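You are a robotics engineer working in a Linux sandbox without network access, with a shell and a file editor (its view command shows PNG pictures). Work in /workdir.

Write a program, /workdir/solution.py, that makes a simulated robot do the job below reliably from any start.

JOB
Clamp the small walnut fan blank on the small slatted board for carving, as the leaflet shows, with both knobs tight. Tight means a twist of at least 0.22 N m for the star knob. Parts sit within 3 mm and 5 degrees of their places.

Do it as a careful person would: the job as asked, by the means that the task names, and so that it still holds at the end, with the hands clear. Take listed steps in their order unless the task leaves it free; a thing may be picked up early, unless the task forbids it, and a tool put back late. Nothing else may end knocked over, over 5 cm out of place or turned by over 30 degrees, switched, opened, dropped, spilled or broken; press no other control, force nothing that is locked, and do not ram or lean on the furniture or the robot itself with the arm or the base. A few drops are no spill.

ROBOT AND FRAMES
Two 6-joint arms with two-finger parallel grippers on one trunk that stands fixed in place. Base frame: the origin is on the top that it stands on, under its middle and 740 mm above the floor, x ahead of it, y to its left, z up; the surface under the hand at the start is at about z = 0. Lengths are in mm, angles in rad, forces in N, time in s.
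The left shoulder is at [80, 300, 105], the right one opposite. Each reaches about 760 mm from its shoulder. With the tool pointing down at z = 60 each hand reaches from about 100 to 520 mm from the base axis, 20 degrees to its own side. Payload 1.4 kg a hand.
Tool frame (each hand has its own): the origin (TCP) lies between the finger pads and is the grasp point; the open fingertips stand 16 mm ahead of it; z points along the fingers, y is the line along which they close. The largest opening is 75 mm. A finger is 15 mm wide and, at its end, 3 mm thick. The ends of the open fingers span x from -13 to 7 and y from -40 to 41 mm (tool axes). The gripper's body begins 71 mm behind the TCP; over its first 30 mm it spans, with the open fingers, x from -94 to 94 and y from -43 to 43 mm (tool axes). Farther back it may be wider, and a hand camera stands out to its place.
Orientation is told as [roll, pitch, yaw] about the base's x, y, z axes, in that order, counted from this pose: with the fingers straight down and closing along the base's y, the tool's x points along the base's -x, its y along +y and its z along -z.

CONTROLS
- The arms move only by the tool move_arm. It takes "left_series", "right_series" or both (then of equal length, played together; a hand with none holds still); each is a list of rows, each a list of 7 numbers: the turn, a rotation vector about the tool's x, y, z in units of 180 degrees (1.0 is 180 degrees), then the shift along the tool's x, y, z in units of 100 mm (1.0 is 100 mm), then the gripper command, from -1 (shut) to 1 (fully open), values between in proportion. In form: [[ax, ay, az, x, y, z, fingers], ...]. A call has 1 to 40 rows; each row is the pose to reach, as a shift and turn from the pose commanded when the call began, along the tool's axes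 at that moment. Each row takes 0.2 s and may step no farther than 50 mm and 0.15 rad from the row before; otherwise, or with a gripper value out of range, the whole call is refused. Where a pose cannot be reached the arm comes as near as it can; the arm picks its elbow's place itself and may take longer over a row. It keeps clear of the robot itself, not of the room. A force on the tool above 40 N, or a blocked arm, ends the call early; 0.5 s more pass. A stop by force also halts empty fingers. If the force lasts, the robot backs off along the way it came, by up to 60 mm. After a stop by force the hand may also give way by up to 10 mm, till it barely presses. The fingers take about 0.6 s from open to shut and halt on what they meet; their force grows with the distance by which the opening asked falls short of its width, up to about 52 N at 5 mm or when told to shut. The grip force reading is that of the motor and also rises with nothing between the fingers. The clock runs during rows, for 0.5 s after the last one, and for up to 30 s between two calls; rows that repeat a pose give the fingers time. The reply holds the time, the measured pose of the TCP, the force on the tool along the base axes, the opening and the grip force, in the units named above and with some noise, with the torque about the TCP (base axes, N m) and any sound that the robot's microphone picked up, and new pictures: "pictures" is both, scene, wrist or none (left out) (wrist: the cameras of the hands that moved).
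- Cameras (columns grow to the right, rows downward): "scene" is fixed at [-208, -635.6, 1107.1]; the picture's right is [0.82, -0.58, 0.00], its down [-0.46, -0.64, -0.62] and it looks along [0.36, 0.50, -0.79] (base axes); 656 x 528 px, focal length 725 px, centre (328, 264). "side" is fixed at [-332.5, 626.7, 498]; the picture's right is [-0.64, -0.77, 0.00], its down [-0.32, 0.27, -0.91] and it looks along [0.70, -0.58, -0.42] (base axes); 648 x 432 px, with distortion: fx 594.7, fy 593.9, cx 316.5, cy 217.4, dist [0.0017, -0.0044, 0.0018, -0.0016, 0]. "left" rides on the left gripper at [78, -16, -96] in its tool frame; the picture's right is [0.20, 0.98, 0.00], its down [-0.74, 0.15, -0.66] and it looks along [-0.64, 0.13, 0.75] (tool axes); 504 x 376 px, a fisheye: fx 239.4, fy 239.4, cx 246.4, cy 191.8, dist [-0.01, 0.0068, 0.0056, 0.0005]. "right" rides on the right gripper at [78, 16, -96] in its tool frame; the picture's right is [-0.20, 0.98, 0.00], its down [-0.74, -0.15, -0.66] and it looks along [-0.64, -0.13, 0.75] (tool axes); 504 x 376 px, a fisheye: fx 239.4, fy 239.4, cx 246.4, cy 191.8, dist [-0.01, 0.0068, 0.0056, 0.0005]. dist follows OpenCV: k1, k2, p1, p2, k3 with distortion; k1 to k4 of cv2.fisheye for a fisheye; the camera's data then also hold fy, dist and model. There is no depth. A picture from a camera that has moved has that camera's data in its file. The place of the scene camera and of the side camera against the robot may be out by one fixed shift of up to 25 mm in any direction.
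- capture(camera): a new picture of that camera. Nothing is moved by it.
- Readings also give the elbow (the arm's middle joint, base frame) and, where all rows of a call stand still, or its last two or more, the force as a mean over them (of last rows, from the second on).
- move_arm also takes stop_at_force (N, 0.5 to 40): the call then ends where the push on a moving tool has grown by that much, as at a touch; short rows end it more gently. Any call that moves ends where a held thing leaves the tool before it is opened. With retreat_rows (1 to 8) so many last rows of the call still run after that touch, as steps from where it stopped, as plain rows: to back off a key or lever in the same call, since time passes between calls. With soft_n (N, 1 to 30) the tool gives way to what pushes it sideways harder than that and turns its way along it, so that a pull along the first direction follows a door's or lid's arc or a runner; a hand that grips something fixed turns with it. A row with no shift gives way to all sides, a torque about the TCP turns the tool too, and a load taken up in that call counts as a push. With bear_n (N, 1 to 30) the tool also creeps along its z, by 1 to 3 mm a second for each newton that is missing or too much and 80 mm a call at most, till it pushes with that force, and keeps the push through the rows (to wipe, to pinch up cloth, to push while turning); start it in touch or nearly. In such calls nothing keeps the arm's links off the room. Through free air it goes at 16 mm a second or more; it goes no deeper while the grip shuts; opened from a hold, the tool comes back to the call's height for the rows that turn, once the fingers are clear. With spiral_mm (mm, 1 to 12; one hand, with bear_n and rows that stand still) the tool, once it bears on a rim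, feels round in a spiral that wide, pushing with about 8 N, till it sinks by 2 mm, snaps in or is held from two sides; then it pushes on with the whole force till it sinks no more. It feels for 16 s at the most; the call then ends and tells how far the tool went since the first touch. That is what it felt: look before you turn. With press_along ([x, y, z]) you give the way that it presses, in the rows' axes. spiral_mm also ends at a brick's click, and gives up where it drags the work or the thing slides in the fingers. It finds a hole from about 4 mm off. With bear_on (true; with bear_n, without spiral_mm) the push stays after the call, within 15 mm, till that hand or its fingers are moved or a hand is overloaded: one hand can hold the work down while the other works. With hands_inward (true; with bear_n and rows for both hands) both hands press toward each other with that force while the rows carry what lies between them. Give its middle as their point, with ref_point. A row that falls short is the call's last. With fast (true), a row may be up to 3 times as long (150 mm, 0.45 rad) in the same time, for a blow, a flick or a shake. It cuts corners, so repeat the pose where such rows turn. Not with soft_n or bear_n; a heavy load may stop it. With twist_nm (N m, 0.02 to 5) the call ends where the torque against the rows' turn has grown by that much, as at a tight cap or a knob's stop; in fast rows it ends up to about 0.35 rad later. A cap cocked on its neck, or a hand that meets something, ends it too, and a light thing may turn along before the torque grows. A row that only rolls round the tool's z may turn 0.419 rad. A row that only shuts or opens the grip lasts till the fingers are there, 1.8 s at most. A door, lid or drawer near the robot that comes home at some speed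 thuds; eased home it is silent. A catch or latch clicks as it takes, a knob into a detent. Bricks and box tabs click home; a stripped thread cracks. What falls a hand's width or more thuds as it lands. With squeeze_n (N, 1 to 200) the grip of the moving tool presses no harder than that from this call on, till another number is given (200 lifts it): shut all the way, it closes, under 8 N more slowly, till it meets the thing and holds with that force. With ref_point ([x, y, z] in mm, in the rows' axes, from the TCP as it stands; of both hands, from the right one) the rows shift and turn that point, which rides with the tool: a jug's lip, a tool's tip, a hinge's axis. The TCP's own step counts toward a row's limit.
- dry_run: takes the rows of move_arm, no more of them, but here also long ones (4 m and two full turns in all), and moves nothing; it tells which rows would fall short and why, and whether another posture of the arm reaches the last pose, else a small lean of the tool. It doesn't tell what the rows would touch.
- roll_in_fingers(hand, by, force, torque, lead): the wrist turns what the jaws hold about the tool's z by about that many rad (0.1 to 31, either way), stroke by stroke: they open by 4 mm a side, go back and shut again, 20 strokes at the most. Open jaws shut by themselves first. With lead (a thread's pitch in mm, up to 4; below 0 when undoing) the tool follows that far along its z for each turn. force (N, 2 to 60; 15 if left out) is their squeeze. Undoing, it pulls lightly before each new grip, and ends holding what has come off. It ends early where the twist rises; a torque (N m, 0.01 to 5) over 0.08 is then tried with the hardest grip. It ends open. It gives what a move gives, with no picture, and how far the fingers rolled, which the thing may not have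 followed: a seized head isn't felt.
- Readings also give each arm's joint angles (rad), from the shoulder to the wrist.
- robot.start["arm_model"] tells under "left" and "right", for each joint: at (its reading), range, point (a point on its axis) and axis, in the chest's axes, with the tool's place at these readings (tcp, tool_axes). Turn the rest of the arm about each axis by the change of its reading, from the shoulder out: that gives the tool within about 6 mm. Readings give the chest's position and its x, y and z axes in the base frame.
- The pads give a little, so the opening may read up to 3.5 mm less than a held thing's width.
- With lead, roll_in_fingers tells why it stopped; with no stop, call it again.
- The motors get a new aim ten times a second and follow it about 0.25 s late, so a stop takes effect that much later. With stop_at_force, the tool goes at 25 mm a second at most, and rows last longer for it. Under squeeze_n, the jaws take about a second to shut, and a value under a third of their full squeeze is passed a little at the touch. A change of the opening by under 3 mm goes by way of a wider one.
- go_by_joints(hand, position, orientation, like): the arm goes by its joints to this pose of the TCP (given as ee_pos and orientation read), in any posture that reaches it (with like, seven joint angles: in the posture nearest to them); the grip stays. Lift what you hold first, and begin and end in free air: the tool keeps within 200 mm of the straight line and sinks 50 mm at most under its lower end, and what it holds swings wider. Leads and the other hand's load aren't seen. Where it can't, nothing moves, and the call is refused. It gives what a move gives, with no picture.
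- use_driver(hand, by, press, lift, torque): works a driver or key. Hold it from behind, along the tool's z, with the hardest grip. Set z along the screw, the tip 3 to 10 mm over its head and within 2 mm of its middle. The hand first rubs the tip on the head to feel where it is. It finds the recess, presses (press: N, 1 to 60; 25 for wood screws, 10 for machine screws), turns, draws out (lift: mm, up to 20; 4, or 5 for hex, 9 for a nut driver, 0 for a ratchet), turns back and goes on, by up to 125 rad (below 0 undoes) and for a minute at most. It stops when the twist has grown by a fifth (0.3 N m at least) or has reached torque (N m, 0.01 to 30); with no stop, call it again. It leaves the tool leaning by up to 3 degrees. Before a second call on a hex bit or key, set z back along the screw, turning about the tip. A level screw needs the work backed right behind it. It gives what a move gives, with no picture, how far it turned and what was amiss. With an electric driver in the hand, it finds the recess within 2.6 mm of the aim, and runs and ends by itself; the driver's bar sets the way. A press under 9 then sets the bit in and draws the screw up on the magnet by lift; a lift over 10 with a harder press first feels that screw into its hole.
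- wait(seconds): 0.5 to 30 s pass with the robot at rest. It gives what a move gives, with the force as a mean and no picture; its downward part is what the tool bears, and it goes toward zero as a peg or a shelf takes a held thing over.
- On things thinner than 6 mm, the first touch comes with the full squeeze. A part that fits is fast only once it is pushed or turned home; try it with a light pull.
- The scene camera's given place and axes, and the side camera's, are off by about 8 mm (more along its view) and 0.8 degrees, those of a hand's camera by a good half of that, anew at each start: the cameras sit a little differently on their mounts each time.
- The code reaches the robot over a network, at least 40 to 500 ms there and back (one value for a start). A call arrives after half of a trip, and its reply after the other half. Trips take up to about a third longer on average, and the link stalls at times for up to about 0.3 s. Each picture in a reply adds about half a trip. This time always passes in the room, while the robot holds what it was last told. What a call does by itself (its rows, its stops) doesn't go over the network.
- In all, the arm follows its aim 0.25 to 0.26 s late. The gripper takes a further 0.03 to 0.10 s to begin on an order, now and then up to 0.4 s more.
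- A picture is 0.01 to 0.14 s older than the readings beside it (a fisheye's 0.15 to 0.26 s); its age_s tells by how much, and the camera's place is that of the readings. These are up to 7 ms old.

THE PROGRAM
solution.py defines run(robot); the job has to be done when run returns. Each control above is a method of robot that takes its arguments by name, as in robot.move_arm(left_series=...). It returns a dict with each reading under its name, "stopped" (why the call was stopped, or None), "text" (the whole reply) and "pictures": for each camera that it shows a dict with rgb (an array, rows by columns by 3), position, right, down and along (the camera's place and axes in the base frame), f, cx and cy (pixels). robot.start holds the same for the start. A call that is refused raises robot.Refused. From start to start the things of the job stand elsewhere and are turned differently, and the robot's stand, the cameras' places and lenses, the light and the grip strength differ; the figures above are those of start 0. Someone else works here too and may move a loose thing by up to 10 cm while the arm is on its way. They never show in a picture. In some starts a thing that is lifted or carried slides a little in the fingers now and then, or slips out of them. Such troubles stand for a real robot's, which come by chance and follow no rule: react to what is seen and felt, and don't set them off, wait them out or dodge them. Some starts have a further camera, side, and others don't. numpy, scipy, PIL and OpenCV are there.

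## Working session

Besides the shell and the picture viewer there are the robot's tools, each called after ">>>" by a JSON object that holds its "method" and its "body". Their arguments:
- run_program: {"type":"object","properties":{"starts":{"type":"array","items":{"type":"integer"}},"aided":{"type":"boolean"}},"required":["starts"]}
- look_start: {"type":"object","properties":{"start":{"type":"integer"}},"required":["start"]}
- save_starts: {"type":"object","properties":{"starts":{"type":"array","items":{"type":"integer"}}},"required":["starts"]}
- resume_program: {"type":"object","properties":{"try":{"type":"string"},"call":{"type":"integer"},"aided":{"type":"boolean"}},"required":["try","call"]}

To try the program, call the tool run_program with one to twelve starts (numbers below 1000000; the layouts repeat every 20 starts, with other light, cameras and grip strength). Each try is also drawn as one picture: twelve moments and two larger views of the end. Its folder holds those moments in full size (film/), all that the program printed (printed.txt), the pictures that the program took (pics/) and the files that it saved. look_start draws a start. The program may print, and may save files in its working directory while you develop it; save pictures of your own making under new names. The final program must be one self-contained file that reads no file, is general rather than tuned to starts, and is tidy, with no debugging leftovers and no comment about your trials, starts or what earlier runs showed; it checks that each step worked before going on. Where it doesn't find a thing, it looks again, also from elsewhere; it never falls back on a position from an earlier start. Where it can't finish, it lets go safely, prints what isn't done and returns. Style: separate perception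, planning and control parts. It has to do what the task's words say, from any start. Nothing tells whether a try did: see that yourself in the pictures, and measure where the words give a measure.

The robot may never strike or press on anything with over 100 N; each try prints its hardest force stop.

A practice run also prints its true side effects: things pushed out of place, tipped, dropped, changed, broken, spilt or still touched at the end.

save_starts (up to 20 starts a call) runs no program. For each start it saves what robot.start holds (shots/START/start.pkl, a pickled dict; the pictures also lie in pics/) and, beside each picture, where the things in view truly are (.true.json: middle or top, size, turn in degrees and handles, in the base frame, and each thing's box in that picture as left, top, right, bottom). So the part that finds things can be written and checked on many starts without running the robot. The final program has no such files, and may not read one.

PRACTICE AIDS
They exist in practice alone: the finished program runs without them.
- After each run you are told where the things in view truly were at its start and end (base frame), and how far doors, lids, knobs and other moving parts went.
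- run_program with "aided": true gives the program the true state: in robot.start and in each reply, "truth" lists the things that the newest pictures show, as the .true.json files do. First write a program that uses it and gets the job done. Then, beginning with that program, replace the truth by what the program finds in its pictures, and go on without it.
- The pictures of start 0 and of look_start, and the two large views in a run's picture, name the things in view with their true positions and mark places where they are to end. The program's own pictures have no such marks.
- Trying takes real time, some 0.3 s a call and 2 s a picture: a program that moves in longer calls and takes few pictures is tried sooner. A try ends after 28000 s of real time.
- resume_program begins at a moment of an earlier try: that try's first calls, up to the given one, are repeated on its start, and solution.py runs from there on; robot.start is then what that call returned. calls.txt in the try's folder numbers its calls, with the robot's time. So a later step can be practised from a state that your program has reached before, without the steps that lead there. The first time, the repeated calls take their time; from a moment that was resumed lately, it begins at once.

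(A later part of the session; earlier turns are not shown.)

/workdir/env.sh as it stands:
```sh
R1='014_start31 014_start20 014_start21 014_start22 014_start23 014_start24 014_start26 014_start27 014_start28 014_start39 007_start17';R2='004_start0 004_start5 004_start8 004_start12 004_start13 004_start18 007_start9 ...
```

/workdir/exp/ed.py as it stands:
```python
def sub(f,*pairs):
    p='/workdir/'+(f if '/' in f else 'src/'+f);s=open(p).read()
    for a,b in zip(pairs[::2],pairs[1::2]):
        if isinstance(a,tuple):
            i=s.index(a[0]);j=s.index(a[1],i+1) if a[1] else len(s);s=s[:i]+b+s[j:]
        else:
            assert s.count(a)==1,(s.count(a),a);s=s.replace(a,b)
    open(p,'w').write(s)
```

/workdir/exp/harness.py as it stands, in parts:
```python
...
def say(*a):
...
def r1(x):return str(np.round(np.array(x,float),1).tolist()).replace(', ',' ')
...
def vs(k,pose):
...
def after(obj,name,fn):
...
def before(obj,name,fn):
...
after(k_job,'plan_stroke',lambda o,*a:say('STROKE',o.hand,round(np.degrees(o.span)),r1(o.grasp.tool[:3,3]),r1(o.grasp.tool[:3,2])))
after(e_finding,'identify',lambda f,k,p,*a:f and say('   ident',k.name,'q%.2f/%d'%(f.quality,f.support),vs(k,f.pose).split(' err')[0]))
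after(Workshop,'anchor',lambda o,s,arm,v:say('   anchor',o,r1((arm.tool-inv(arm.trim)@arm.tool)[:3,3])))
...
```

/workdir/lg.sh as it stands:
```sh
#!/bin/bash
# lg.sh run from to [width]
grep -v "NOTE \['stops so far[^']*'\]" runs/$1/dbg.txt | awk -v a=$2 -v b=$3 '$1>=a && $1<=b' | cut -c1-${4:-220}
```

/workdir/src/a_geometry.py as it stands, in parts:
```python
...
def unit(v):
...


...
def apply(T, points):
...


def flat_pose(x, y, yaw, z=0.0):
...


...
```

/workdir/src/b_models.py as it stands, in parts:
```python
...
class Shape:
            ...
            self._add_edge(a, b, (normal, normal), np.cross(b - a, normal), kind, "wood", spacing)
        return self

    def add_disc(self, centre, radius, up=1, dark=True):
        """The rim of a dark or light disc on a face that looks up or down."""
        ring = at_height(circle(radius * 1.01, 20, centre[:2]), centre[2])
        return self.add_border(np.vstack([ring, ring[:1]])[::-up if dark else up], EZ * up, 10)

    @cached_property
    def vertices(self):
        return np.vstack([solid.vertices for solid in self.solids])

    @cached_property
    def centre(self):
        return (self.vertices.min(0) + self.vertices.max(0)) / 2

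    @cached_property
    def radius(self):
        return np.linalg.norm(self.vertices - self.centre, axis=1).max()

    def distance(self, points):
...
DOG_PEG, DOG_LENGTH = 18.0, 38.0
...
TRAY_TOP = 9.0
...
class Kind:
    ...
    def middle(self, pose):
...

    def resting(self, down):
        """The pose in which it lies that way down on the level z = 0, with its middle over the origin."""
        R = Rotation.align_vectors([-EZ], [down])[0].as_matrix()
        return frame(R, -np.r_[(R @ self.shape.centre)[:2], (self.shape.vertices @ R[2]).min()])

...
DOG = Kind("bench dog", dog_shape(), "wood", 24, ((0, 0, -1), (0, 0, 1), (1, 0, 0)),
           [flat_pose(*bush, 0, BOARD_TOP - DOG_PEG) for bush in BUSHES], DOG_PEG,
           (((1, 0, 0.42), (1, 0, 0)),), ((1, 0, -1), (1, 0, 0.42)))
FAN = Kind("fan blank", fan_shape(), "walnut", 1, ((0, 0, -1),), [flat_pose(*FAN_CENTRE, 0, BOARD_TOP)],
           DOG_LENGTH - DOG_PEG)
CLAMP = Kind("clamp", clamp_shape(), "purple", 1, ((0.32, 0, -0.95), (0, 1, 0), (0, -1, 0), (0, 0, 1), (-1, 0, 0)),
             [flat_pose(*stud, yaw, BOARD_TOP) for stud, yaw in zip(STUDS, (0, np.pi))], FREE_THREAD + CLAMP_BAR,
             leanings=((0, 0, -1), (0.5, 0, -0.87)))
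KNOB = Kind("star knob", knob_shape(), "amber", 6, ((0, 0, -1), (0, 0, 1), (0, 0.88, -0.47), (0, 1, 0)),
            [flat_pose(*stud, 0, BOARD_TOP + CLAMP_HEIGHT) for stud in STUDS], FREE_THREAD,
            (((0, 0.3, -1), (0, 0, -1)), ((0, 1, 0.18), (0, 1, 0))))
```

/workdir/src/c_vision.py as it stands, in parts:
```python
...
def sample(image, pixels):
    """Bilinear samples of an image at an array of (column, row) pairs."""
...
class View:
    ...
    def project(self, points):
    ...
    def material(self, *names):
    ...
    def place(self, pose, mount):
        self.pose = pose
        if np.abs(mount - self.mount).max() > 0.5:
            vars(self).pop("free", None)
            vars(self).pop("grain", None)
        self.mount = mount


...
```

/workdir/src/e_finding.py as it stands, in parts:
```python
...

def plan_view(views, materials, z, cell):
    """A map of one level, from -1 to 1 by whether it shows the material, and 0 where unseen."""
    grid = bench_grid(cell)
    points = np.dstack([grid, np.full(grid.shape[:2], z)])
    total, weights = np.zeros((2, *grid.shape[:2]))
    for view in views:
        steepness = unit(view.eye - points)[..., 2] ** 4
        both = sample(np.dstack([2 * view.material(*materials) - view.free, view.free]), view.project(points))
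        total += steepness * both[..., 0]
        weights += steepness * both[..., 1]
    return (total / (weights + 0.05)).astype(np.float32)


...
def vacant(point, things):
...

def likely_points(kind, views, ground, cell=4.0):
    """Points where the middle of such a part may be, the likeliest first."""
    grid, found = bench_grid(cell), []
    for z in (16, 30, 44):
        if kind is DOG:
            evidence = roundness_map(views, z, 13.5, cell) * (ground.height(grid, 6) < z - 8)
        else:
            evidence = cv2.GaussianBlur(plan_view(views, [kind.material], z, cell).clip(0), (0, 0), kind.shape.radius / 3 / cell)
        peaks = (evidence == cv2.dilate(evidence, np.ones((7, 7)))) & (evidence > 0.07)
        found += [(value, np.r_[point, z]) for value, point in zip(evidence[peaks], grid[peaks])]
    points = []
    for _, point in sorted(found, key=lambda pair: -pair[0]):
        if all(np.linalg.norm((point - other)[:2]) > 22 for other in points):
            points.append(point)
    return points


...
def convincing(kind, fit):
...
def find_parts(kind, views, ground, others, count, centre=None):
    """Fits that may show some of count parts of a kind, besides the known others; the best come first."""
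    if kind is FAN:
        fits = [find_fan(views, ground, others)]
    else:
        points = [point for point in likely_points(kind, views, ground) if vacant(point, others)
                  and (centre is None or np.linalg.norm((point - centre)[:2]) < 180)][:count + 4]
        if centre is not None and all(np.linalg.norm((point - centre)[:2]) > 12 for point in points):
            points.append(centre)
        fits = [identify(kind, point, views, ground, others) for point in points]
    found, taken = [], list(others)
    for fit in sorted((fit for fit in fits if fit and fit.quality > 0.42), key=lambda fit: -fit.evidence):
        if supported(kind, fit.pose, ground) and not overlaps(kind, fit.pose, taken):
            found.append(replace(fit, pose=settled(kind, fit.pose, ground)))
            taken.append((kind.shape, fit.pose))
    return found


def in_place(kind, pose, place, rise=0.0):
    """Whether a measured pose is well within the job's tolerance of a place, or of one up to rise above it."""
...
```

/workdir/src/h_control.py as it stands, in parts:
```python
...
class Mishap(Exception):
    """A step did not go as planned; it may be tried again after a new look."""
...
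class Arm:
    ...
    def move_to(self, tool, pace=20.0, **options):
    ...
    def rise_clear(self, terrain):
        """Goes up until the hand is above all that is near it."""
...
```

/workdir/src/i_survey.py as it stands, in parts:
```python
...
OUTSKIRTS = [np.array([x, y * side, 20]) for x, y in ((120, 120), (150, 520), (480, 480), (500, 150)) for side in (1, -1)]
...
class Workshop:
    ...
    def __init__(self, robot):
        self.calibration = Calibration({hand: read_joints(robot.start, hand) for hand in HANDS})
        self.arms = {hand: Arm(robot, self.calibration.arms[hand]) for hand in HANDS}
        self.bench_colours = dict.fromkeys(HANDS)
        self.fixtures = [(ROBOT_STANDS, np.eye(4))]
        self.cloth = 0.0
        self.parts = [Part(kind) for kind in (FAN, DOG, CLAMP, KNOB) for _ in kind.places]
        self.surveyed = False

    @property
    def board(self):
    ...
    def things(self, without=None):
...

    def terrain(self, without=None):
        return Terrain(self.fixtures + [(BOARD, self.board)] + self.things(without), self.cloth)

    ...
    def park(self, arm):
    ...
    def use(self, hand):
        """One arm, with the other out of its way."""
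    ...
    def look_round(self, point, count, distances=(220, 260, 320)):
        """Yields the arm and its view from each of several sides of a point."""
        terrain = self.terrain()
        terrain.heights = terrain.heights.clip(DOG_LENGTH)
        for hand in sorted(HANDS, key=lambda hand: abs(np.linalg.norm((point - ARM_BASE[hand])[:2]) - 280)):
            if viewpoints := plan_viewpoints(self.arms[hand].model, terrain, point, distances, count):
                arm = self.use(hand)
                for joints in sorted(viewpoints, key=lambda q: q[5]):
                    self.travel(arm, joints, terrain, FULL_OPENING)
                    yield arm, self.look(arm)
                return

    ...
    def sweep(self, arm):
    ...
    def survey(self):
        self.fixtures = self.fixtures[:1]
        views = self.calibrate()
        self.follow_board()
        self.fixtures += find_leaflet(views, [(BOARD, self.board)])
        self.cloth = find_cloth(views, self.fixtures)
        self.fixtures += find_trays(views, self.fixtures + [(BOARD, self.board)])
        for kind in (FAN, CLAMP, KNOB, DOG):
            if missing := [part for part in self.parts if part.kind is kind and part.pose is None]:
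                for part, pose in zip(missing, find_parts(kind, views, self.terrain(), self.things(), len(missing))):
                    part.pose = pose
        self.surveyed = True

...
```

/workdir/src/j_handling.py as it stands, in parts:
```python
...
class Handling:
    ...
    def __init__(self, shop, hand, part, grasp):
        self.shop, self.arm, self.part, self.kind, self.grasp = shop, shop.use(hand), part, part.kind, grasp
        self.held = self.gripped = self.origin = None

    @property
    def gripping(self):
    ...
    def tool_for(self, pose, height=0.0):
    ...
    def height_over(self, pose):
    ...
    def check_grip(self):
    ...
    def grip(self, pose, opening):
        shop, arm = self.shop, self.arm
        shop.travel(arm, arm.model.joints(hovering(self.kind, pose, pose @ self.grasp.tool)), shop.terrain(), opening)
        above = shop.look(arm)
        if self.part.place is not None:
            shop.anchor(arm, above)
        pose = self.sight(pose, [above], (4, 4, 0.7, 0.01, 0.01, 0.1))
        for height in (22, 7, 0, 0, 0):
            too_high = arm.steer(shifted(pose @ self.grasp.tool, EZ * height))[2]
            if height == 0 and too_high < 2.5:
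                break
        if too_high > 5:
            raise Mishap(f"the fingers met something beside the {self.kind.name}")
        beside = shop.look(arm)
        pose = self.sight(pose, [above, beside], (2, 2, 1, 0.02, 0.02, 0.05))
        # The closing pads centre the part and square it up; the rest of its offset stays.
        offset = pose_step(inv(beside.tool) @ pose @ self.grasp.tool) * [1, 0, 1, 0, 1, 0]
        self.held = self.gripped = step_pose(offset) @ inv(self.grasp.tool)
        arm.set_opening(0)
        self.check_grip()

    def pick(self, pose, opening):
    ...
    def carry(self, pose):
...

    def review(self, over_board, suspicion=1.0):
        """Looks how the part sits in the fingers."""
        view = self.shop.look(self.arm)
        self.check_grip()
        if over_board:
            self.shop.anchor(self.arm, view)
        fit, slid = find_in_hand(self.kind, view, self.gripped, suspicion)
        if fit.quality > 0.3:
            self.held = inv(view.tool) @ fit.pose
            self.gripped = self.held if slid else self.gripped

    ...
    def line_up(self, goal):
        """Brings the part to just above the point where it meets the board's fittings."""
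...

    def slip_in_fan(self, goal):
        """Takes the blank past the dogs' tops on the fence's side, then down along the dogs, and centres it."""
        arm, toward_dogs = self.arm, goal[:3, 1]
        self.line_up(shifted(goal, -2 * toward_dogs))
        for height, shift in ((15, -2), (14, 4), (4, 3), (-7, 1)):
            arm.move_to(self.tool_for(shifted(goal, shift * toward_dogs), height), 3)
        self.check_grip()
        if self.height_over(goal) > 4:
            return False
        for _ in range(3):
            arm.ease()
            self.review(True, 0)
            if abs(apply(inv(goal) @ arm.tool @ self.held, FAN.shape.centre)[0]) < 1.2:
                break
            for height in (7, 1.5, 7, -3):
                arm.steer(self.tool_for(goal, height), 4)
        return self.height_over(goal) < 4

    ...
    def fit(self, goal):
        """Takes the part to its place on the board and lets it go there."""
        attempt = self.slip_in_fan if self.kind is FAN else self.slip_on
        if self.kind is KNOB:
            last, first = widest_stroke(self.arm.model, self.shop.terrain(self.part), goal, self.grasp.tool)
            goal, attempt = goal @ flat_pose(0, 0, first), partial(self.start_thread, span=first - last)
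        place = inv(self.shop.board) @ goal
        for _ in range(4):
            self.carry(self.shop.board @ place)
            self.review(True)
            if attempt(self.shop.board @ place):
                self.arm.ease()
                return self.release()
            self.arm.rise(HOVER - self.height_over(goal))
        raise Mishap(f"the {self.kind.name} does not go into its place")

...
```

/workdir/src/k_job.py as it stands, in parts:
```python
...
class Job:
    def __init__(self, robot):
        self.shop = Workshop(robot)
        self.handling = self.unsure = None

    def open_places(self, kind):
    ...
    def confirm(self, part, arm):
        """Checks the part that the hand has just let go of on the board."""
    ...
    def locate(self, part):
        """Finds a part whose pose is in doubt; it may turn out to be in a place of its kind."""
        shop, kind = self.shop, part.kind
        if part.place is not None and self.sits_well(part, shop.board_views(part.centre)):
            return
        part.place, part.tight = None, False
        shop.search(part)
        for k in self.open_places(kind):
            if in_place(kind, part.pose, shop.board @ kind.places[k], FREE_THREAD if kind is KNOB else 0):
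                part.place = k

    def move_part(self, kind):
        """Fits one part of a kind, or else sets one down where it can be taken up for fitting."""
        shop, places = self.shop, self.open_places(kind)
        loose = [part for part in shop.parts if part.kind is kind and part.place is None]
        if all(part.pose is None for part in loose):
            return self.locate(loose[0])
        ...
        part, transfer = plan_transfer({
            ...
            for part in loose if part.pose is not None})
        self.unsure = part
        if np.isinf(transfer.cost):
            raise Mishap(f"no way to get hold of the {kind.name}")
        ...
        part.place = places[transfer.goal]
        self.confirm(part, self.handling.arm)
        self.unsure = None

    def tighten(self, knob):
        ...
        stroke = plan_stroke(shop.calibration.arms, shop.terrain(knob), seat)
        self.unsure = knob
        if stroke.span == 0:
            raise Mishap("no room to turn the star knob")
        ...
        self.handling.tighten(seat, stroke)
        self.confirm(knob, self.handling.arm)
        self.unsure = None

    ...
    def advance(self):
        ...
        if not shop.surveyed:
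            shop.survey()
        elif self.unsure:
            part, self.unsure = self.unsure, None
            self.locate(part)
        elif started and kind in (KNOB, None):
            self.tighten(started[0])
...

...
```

View /workdir/v/m.png

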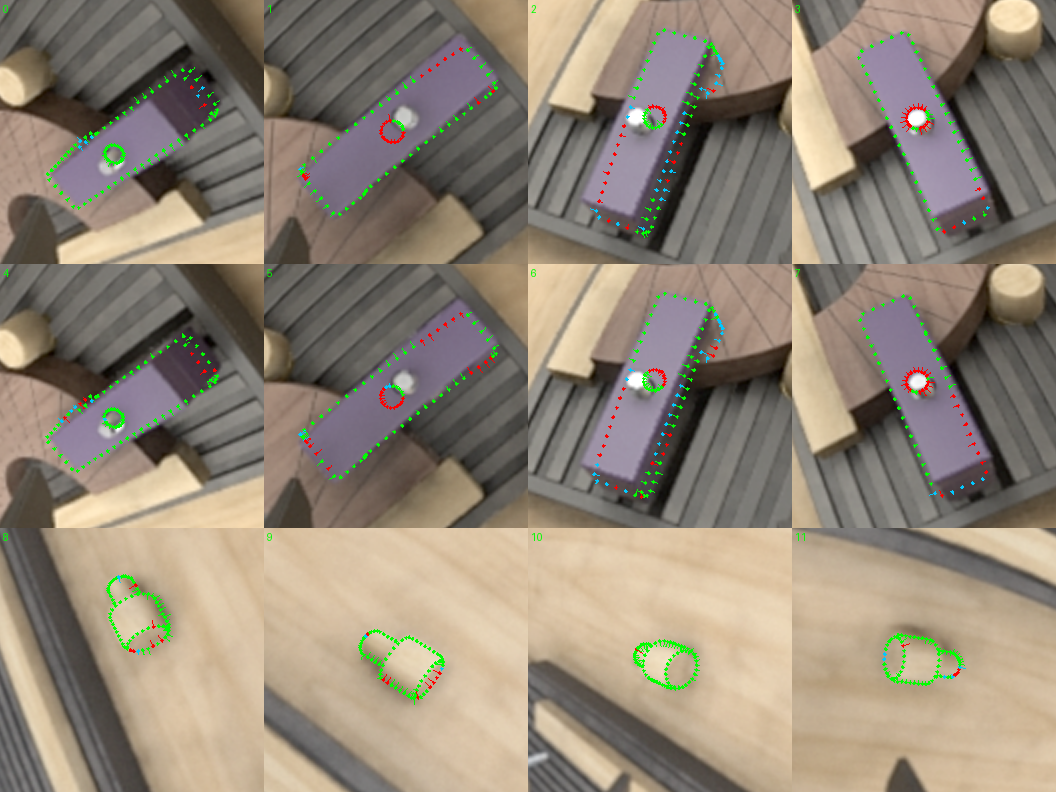

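```bash
cd /workdir && . ./env.sh && PYTHONPATH=exp python3 - <<'EOF'
from ed import sub
sub('c_vision.py','''    @cached_property
    def grain(self):''','''    def free_of(self, things):
        """Like free, but also 0 on and closely round (shape, pose) pairs."""
        mask = np.ones(self.size, np.uint8)
        for shape, pose in things:
            for solid in shape.solids:
                cv2.fillConvexPoly(mask, cv2.convexHull(self.project(apply(pose, solid.vertices)).astype(np.int32)), 0)
        return self.free * cv2.erode(mask, np.ones((7, 7), np.uint8))

    @cached_property
    def grain(self):''','''            vars(self).pop("grain", None)
''','')
sub('e_finding.py','def plan_view(views, materials, z, cell):','def plan_view(views, materials, z, cell, known=()):',
'''        both = sample(np.dstack([2 * view.material(*materials) - view.free, view.free]), view.project(points))
''','''        free = view.free_of(known)
        both = sample(np.dstack([(2 * view.material(*materials) - 1) * free, free]), view.project(points))
''',
'''def likely_points(kind, views, ground, cell=4.0):
    """Points where the middle of such a part may be, the likeliest first."""''','''def likely_points(kind, views, ground, others, cell=4.0):
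    """Points where the middle of such a part may be, besides the known others; the likeliest come first."""''',
'''            evidence = cv2.GaussianBlur(plan_view(views, [kind.material], z, cell).clip(0), (0, 0), kind.shape.radius / 3 / cell)
''','''            coloured = plan_view(views, [kind.material], z, cell, others).clip(0)
            evidence = cv2.GaussianBlur(coloured, (0, 0), kind.shape.radius / 3 / cell)
''',
'if all(np.linalg.norm((point - other)[:2]) > 22 for other in points):','if vacant(point, others) and all(np.linalg.norm((point - other)[:2]) > 22 for other in points):',
'''likely_points(kind, views, ground) if vacant(point, others)
                  and (centre is None or np.linalg.norm((point - centre)[:2]) < 180)][:count + 4]''','''likely_points(kind, views, ground, others)
                  if centre is None or np.linalg.norm((point - centre)[:2]) < 180][:count + 4]''')
sub('b_models.py','''    def resting(self, down):''','''    @cached_property
    def tallest(self):
        return max(np.ptp(self.shape.vertices @ unit(down)) for down in self.downs)

    def resting(self, down):''')
sub('i_survey.py','''        self.surveyed = False

    @property''','''        self.hints = {}
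        self.surveyed = False

    @property''',
'''    def terrain(self, without=None):''','''    def missing(self, kind):
        return [part for part in self.parts if part.kind is kind and part.pose is None]

    def terrain(self, without=None):''',
'terrain.heights = terrain.heights.clip(DOG_LENGTH)','terrain.heights = terrain.heights.clip(CLAMP.tallest if self.missing(CLAMP) else DOG.tallest + TRAY_TOP)',
'''                arm = self.use(hand)
                for joints''','''                arm = self.use(hand)
                arm.rise_clear(terrain)
                for joints''',
('''        for kind in (FAN, CLAMP, KNOB, DOG):
            if missing''',None),'''        for kind in filter(self.missing, (FAN, CLAMP, KNOB, DOG)):
            self.hints[kind] = [kind.middle(fit.pose) for fit in self.note_finds(self.missing(kind), views)[:2]]
        self.surveyed = True

    def note_finds(self, missing, views, centre=None, doubted=()):
        """Gives missing parts of one kind the poses that the views show clearly, and returns the unclear fits."""
        kind = missing[0].kind
        fits = find_parts(kind, views, self.terrain(), [*self.things(), *doubted], len(missing), centre)
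        poses = [fit.pose for fit in fits if convincing(kind, fit)][:len(missing)]
        if centre is not None:
            poses.sort(key=lambda pose: np.linalg.norm(kind.middle(pose) - centre))
        for part, pose in zip(missing, poses):
            part.pose = pose
        return [fit for fit in fits if not convincing(kind, fit)]

    def places_to_look(self, kind, last, doubted):
        """Yields where a part was last, where one may have been glimpsed, and then the rest of the bench."""
        if last is not None:
            yield kind.middle(last)
        for arm in self.arms.values():
            self.park(arm)
        views = [view for arm in self.arms.values() for view in self.sweep(arm)]
        known = [*self.things(), *doubted]
        yield from (kind.middle(fit.pose) for fit in find_parts(kind, views, self.terrain(), known, 3)[:3])
        yield from likely_points(kind, views, self.terrain(), known)[:3]
        yield from OUTSKIRTS

    def search(self, part):
        """Finds a part anew. If it shows nowhere clearly, the best of the unclear finds has to do.

        What has eluded the fingers time after time may be no part at all, and is passed over for once.
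        """
        kind, last, part.pose = part.kind, part.pose, None
        doubted = [(kind.shape, last)] if last is not None and len(part.failed_picks) == 3 else []
        visited, unclear = [], []

        def look_at(point, may_go_on):
            if all(np.linalg.norm((point - other)[:2]) > 25 for other in visited):
                visited.append(point)
                views = [view for _, view in self.look_round(np.r_[point[:2], 20], 4)]
                fits = self.note_finds(sorted(self.missing(kind), key=lambda other: other is not part), views, point, doubted)
                unclear.extend(fit for fit in fits if fit.evidence > 0.27)
                if part.pose is None and fits and may_go_on:
                    look_at(kind.middle(fits[0].pose), False)

        for point in self.places_to_look(kind, last, doubted):
            look_at(point, True)
            if part.pose is not None:
                break
        else:
            if not doubted and not unclear:
                raise Mishap(f"a {kind.name} is nowhere to be seen")
            part.pose = last if doubted else max(unclear, key=lambda fit: fit.evidence).pose
        if last is None or np.linalg.norm(part.centre - kind.middle(last)) > 6:
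            part.failed_picks = ()
''')
sub('i_survey.py','''        self.hints = {}
''','','''            self.hints[kind] = [kind.middle(fit.pose) for fit in self.note_finds(self.missing(kind), views)[:2]]
''','''            self.note_finds(self.missing(kind), views)
''')
EOF
python3 build.py dev; sed -n 100,176p src/d_calibration.py
```

```text
@dataclass
class Sighting:
    """The board's pose in the frame of one view's camera."""
    view: View
    board: np.ndarray
    information: np.ndarray
    support: float


def sight_board(view, board, spread, others=(), reaches=(7, 5, 3, 2, 2)):
    fit = fit_shape(BOARD, board, [view], near(board, np.repeat(spread, 3), view.pose), reaches, others, slack=0.01)
    if fit.support < 25 or fit.quality < 0.53:
        return None
    to_board = carry_step(inv(fit.pose) @ view.pose)
    return Sighting(view, inv(view.pose) @ fit.pose, to_board.T @ fit.information @ to_board, fit.support)


class Calibration:
    """Both arms' models and the board's place, fitted to every sighting of the board."""

    def __init__(self, rest_joints):
        self.arms = {hand: ArmModel(hand) for hand in HANDS}
        self.rest_joints = rest_joints
        self.fingers = {}
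        self.sightings = []
        self.board = np.eye(4)

    def place(self, view):
        arm = self.arms[view.hand]
        view.place(arm.tool(view.joints, view.swing_lag) @ arm.mount, arm.mount)
        return view

    def measure_mount(self, views):
        """Finds the open fingers in one hand's views, which tells how its camera sits."""
        blend = np.percentile([view.picture["rgb"] for view in views], 70, axis=0)
        view = View(views[0].hand, dict(views[0].picture, rgb=blend), views[0].joints, 0, FULL_OPENING, views[0].bench)
        view.pose, outline, tool = np.eye(4), finger_outline(), inv(view.mount)
        prior = near(tool, ArmModel.SPREAD[18:], np.eye(4))
        fit = max((fit_shape(outline, shifted(tool, (x, y, 0)), [view], prior, (10, 7, 5, 3, 2), slack=0.01, masked=False)
                   for x, y in itertools.product((-6, 0, 6), repeat=2)), key=lambda fit: fit.support)
        to_tool = carry_step(inv(fit.pose))
        weight = root_weight(to_tool.T @ fit.information @ to_tool, np.repeat([0.2, 0.001], 3))
        self.fingers[view.hand] = fit.pose, weight
        self.solve()

    def _equations(self, tolerance):
        """Yields the hand, the slopes for its values, those for the board and the misses, all whitened."""
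        for hand, arm in self.arms.items():
            yield hand, np.diag(1 / arm.SPREAD), 0, (arm.USUAL - arm.values) / arm.SPREAD
            q = self.rest_joints[hand]
            slopes = np.c_[arm.slopes(q, 0, np.eye(4)), np.zeros((6, 6))]
            yield hand, slopes[:3] / 3, 0, (inv(arm.tool(q)) @ forward(hand, q))[:3, 3] / 3
        for hand, (tool, weight) in self.fingers.items():
            yield hand, np.c_[np.zeros((6, 18)), weight], 0, weight @ pose_step(inv(tool @ self.arms[hand].mount))
        for sighting in self.sightings:
            view = self.place(sighting.view)
            expected = inv(view.pose) @ self.board
            miss = pose_step(expected @ inv(sighting.board))
            weight = root_weight(sighting.information, np.repeat([0.5, 0.002], 3))
            weight /= np.sqrt(1 + np.sum((weight @ miss) ** 2) / tolerance ** 2)
            slopes = np.c_[self.arms[view.hand].slopes(view.joints, view.swing_lag, view.mount), np.eye(6)]
            yield view.hand, weight @ slopes, -weight @ carry_step(expected)[:, [0, 1, 5]], weight @ miss

    def solve(self, tolerances=(5, 5)):
        for tolerance in tolerances:
            rows, misses = [], []
            for hand, slopes, sliding, miss in self._equations(tolerance):
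                block = np.zeros((len(miss), 51))
                block[:, 24 * HANDS.index(hand):][:, :24] = slopes
                block[:, 48:] = sliding
                rows.append(block)
                misses.append(miss)
            A = np.vstack(rows)
            step = np.linalg.solve(A.T @ A + 1e-6 * np.eye(A.shape[1]), A.T @ np.concatenate(misses))
            for arm, change in zip(self.arms.values(), step[:48].reshape(2, 24)):
                arm.values += change
            self.board = self.board @ flat_pose(*step[48:])Traceback (most recent call last):
  File "/workdir/build.py", line 19, in <module>
    runpy.run_path('/workdir/solution.py')['run']
    ~~~~~~~~~~~~~~^^^^^^^^^^^^^^^^^^^^^^^^
  File "<frozen runpy>", line 294, in run_path
  File "<frozen runpy>", line 98, in _run_module_code
  File "<frozen runpy>", line 88, in _run_code
  File "/workdir/solution.py", line 2, in <module>
    from harness import run
  File "/workdir/exp/harness.py", line 49, in <module>
    before(Workshop,'find_anywhere',lambda *a:say('ANYWHERE'))
    ~~~~~~^^^^^^^^^^^^^^^^^^^^^^^^^^^^^^^^^^^^^^^^^^^^^^^^^^^^
  File "/workdir/exp/harness.py", line 32, in before
    f=getattr(obj,name)
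AttributeError: type object 'Workshop' has no attribute 'find_anywhere'
```

```bash
cd /workdir && . ./env.sh && for r in 40 41 42 43 44 46 47 48; do echo -n "$r: "; grep -E "PLAN.*goal [0-9]|home|thread|SPIRAL|MISHAP" runs/016_start$r/dbg.txt | awk '{if($3=="PLAN")printf "| %s ",substr($4,1,1); else if($3=="MISHAP") printf "M(%s) ",$NF; else if($3=="SPIRAL") printf "s"; else printf "%s",substr($4,1,1)}'| cut -c1-250; done; ./lg.sh 016_start42 150 262 170
```

```text
40: | b FTM(place) | b sFT| b TM(was) | b M(was) M(was) | b M(dog) M(was) | b T| f FT| c TM(was) M(seen) M(was) | c T| s T| s T
41: | b T| b T| b T| f T| c T| c T| s M(was) | s T| s T
42: | b T| b T| b T| f T| c sT| c T| s T| s T
43: | b M(was) | b T| b T| b T| f FTM(place) | c T| c M(clamp) | c M(clamp) | c M(clamp) | c M(clamp) | c M(clamp) | c M(clamp) | c M(clamp) | c M(clamp) | c M(clamp) | c M(clamp) 
44: | b M(was) | b T| b T| b T| f T| c T| c T| s T| s FFFFM(place) | s T
46: | b T| b T| b T| f T| c T| c T| s T| s T
47: | b T| b FFFFM(place) | b T| b FT| f T| c T| c T| s T| s T
48: | b T| b sFT| b FFT| f FT| c T| c T| s T| s T
150 t239   sight bench dog 2 q0.66/73 moved [-0.2 -0.1 0.6] [208.5 375.2 19.3] T0 y67 err[1.5 2.2 0.3] T0 y63
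151 t240   gripped F[0.8 0.6 1.2] w22.4
156 t251    anchor True [0.1 -0.1 -0.4]
156 t251   inhand q0.62/16 [0.0 0.0 -0.1 0.1 0.3 -0.0] [400.6 64.3 65.7] T0 y-145 err[1.6 1.3 -0.3] T1 y-152
157 t252     steer [0.1 1.8 3.2]
159 t253    anchor True [0.2 -0.6 -0.6]
159 t253   inhand q0.57/15 [-0.1 -0.1 -0.2 0.2 0.2 -0.0] [400.1 63.5 62.5] T0 y-146 err[1.1 1.5 0.5] T1 y-152
160 t254     steer [0.2 -0.5 0.5]
161 t255     steer [-0.1 -0.7 0.8]
162 t258     at [0.3 -0.3 5.8] F[-0.2 -0.1 0.3] w22.4
162 t258     at [0.3 -0.3 5.8] F[-0.2 -0.1 0.3] w22.4
163 t259     at [0.4 0.2 0.1] F[1.2 -0.8 5.9] w22.4
163 t259   home True
168 t264    anchor True [0.7 0.1 -0.5]
168 t264   check bench dog 1 q0.70/38 moved [0.7 0.4 0.4] [400.8 63.0 28.9] T0 y-146 err[1.8 2.0 0.9] T0 y-152
168 t264    inplace True [-0.8 0.7 0.9] [0.1 -0.0 -60.1]
168 t264 PLAN fan blank left goal 0 cost1.8 g [29.3 65.9 20.8] [0.0 0.0 -1.0] w 58 75.0 from [430.0 479.8 18.8] T0 y167 to [357.0 129.2 37.8] T0 y-86
171 t270   sight fan blank 1 q0.79/59 moved [-0.7 -0.5 0.9] [429.3 479.3 19.7] T0 y167 err[1.3 2.3 -0.3] T0 y168
172 t272     steer [0.9 -1.6 2.8]
173 t273     steer [1.6 0.2 1.1]
174 t274     steer [0.8 0.3 0.2]
176 t275   sight fan blank 2 q0.82/110 moved [0.2 -0.1 0.8] [429.5 479.2 20.6] T0 y167 err[1.5 2.2 0.6] T0 y168
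177 t277   gripped F[-1.5 -0.1 1.6] w58.3
181 t286    anchor True [0.6 0.1 -0.4]
181 t286   inhand q0.80/36 [-1.3 -0.9 -1.8 1.0 0.0 1.0] [359.8 132.3 74.0] T0 y-87 err[1.8 1.3 1.0] T0 y-87
182 t287     steer [1.7 1.0 -1.6]
184 t288    anchor True [0.9 -0.3 -0.4]
184 t288   inhand q0.84/38 [-0.3 0.0 0.5 -0.1 0.5 -0.2] [356.7 130.0 69.6] T0 y-86 err[1.7 1.0 -0.4] T1 y-86
185 t289     steer [-0.0 0.4 -0.8]
186 t290     steer [0.4 0.2 0.3]
190 t297     at [2.4 -0.6 -0.6] F[1.7 -0.5 4.3] w58.3
193 t299    anchor True [0.1 0.1 -0.4]
193 t299   inhand q0.80/37 [0.2 0.2 -0.2 -0.3 -0.0 -0.1] [358.0 129.2 38.4] T0 y-86 err[1.0 1.2 0.4] T0 y-86
193 t299     at [1.2 -0.2 0.1] F[0.6 -0.7 1.7] w58.3
193 t299   home True
198 t304    anchor True [0.6 -0.7 -0.6]
198 t304   check fan blank 1 q0.79/56 moved [0.3 -0.8 -0.0] [358.3 128.4 38.4] T0 y-86 err[1.3 0.4 0.4] T0 y-86
198 t304    inplace True [0.9 1.3 0.5] [0.3 -0.1 0.1]
198 t304 PLAN clamp right goal 1 cost1.1 g [-3.1 0.0 36.5] [0.3 0.0 -0.9] w 22 44.0 from [284.9 -186.1 24.8] T0 y90 to [345.2 20.0 43.8] T0 y93
203 t316   sight clamp 1 q0.66/58 moved [0.8 1.5 0.1] [285.7 -184.6 25.0] T0 y90 err[1.7 1.4 -1.0] T0 y90
204 t318     steer [0.1 -0.9 0.9]
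205 t319     steer [1.2 -0.2 1.2]
206 t320     steer [-0.0 0.6 0.4]
208 t321   sight clamp 2 q0.70/124 moved [0.3 0.5 0.3] [286.0 -184.1 25.3] T1 y90 err[2.0 1.9 -0.7] T0 y90
209 t322   gripped F[-0.6 -0.2 0.2] w21.3
213 t328    anchor True [-0.0 0.6 0.4]
213 t328   inhand q0.69/39 [-0.1 -0.6 -1.1 -0.0 0.3 0.1] [347.5 15.8 80.6] T0 y93 err[1.5 2.8 -1.4] T1 y93
214 t329     steer [2.4 -2.6 0.7]
216 t330    anchor True [-0.1 0.6 0.3]
216 t330   inhand q0.70/39 [0.1 0.0 -0.2 -0.0 0.2 0.1] [347.1 16.8 76.8] T0 y93 err[1.1 2.8 -1.2] T1 y93
217 t332     steer [-0.4 -0.5 -2.3]
218 t332     steer [-1.0 0.2 -0.6]
220 t334     steer [-0.8 1.6 2.2]
221 t335     steer [-1.2 0.4 -2.3]
223 t337     steer [-0.3 1.6 1.2]
224 t338     steer [-1.2 -0.7 -0.2]
226 t342     at [0.8 0.1 18.2] F[1.0 0.0 6.7] w21.3
227 t347   SPIRAL F[0.0 1.1 1.8] w21.3 ['the right tool went since the first touch: [-1.3, 1.3, -18.7]', 'stopped in row 3 (right hand): it sank and bears again, or is he
227 t347     at [-0.2 1.8 0.1] F[0.0 1.1 1.8] w21.3
228 t348     at [0.1 1.4 -0.5] F[-1.5 -0.5 1.7] w21.3
228 t348   home True
233 t353    anchor True [0.9 0.2 -0.0]
233 t353   check clamp 1 q0.58/47 moved [1.1 -1.4 -0.5] [346.1 19.9 44.4] T0 y91 err[1.1 1.9 0.4] T0 y91
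233 t353    inplace True [-0.2 -1.0 0.6] [-0.3 -0.6 -2.4]
233 t353 PLAN clamp left goal 0 cost1.6 g [-15.6 0.0 31.1] [0.6 0.0 -0.8] w 22 44.0 from [215.6 -217.0 7.9] T18 y-95 to [331.6 236.0 43.8] T0 y-86
239 t366   sight clamp 1 q0.76/67 moved [0.6 -0.4 0.5] [216.2 -217.4 8.4] T18 y-95 err[2.2 -0.4 0.4] T18 y-96
240 t367     steer [0.3 1.1 -2.4]
241 t369     steer [-0.4 1.2 -3.1]
242 t369     steer [0.1 -1.0 1.9]
244 t370   sight clamp 2 q0.69/107 moved [-0.2 0.4 1.0] [216.0 -216.9 9.3] T18 y-95 err[2.0 0.1 1.3] T18 y-96
245 t372   gripped F[0.0 0.1 0.2] w21.3
249 t379    anchor True [0.2 0.3 0.2]
249 t379   inhand q0.60/16 [-1.8 0.5 -0.8 -0.0 -1.0 0.2] [332.6 236.4 83.0] T0 y-86 err[1.6 -0.6 0.0] T0 y-87
250 t380     steer [0.5 1.6 1.4]
252 t381    anchor True [0.2 0.3 0.1]
252 t381   inhand q0.62/30 [12.0 0.3 13.1 -0.6 15.9 -0.5] [332.4 243.1 55.6] T15 y-85 err[2.4 5.1 -22.4] T1 y-86
253 t383     steer [-1.2 -1.3 -2.5]
254 t384     steer [0.4 0.9 0.6]
256 t386     steer [-0.5 0.4 -0.5]
257 t387     steer [-0.5 0.2 0.9]
258 t389     at [0.3 0.4 6.7] F[0.0 0.7 0.7] w21.3
258 t389     at [0.3 0.4 6.7] F[0.0 0.7 0.7] w21.3
259 t391     at [1.0 -1.5 -2.8] F[-1.6 -0.4 2.5] w21.3
259 t391   home True
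```

```bash
cd /workdir && . ./env.sh && for r in 40 48; do awk '/PLAN fan/{p=1} p&&/gripped/{q=1} q{print} q&&/home/{exit}' runs/016_start$r/dbg.txt | cut -c1-150; done; PYTHONPATH=exp python3 - <<'EOF'
from ed import sub
sub('exp/harness.py',"before(Workshop,'find_anywhere',lambda *a:say('ANYWHERE'))","before(Workshop,'sweep',lambda s,a:s.surveyed and say('ANYWHERE'))\nafter(i_survey,'find_parts',lambda o,k,V,g,ot,n,c=None:say('  finds',k.name,c is not None and r1(c),*['e%.2f %s'%(f.evidence,vs(k,f.pose).split(' y')[0]) for f in o[:4]]))",
"after(e_finding,'identify',","(lambda *a:0)(e_finding,'identify',")
sub('j_handling.py','''        self.held = self.gripped = self.origin = None
''','''        self.held = self.gripped = self.origin = None
        self.suspicion = 1.0
''','''    def review(self, over_board, suspicion=1.0):''','''    def review(self, over_board, hanging=True):''',
'self.gripped, suspicion)','self.gripped, self.suspicion * hanging)','self.review(True, 0)','self.review(True, hanging=False)',
'''        for _ in range(4):
            self.carry(self.shop.board @ place)''','''        for self.suspicion in (1.0, 1.5, 2.5):
            self.carry(self.shop.board @ place)''')
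sub('k_job.py','self.handling = self.unsure = None','self.handling, self.unsure = None, []',
'''        for k in self.open_places(kind):
            if in_place(kind, part.pose, shop.board @ kind.places[k], FREE_THREAD if kind is KNOB else 0):
                part.place = k
''','''        for found, k in itertools.product(shop.parts, self.open_places(kind)):
            if (found.kind is kind and found.pose is not None
                    and in_place(kind, found.pose, shop.board @ kind.places[k], FREE_THREAD if kind is KNOB else 0)):
                found.place = k
''','        self.unsure = part\n','        self.unsure = [part]\n','        self.unsure = knob\n','        self.unsure = [knob]\n',
'''        self.confirm(part, self.handling.arm)
        self.unsure = None''','''        self.confirm(part, self.handling.arm)
        self.unsure = []''','''        self.confirm(knob, self.handling.arm)
        self.unsure = None''','''        self.confirm(knob, self.handling.arm)
        self.unsure = []''','''            shop.survey()
''','''            shop.survey()
            self.unsure = [part for part in shop.parts if part.pose is None]
''','''            part, self.unsure = self.unsure, None
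            self.locate(part)
''','''            self.locate(self.unsure.pop())
''')
EOF
python3 build.py dev
```

```text
386 t704   gripped F[0.8 -0.1 1.1] w58.0
390 t710    anchor True [-0.1 0.2 0.6]
390 t710   inhand q0.86/40 [-0.3 -1.0 -0.8 0.3 0.3 0.2] [347.1 32.3 72.0] T0 y-90 err[0.1 0.3 -0.0] T0 y-90
391 t711     steer [1.0 1.4 -4.7]
393 t712    anchor True [0.2 0.3 0.4]
393 t712   inhand q0.88/40 [0.2 0.0 -0.1 0.2 0.1 0.2] [345.1 31.9 67.2] T0 y-90 err[0.1 -0.1 0.2] T1 y-90
394 t713     steer [-0.0 1.6 -1.9]
395 t714     steer [0.9 0.6 1.1]
397 t716     steer [-0.8 -0.4 -2.1]
398 t717     steer [-1.0 -0.2 0.1]
400 t719     steer [-0.2 -1.4 1.2]
401 t720     steer [0.2 -1.2 1.0]
406 t728     at [0.5 1.2 10.8] F[4.9 -3.9 9.0] w58.0
406 t728   home False
245 t424   gripped F[1.8 1.1 0.9] w58.1
249 t433    anchor True [0.4 -0.3 -0.3]
249 t433   inhand q0.84/39 [-0.9 -0.9 -1.2 0.9 -0.0 -0.1] [346.7 30.4 77.6] T1 y-88 err[0.7 -0.6 0.6] T0 y-88
250 t434     steer [1.6 2.0 0.5]
252 t435    anchor True [0.6 0.3 -0.2]
252 t435   inhand q0.89/43 [-0.3 0.1 0.4 -0.1 0.3 -0.3] [343.1 29.7 72.0] T0 y-88 err[0.1 0.7 -0.0] T1 y-88
253 t437     steer [0.2 1.8 -1.8]
254 t438     steer [-0.3 0.8 -0.0]
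258 t445     at [-0.4 -3.7 10.4] F[4.5 -3.3 9.9] w58.1
258 t445   home False
built ok
```

```bash
cd /workdir && . ./env.sh && PYTHONPATH=exp python3 - <<'EOF'
from ed import sub
sub('j_handling.py',('    def slip_in_fan(','''        self.check_grip()
        if self.height_over(goal) > 4:'''),'''    def slip_in_fan(self, goal):
        """Takes the blank past the dogs' tops on the fence's side, then down along the dogs, and centres it.

        If an end catches on the fence, the blank is rocked along the dogs until that end comes off.
        """
        arm = self.arm
        self.line_up(goal @ flat_pose(0, -2, 0))
        for forth, height in ((-2, 15), (4, 14), (3, 4), (1, -7)):
            arm.move_to(self.tool_for(goal @ flat_pose(0, forth, 0, height)), 3)
        for aside, turn, height in ((0, 0, 8), (0, 0.05, 6), (0, -0.05, 6), (5, 0, 6), (-5, 0, 6), (0, 0, -7)):
            if self.height_over(goal) > (4 if height < 0 else 8):
                arm.move_to(self.tool_for(goal @ flat_pose(aside, 4, turn, height)), 3)
''')
EOF
python3 build.py dev; rm -rf exp/src017; cp -r src exp/src017; df -h /workdir | tail -1
```

```text
built ok
/dev/vda        252G  5.5G   76G   7% /
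```

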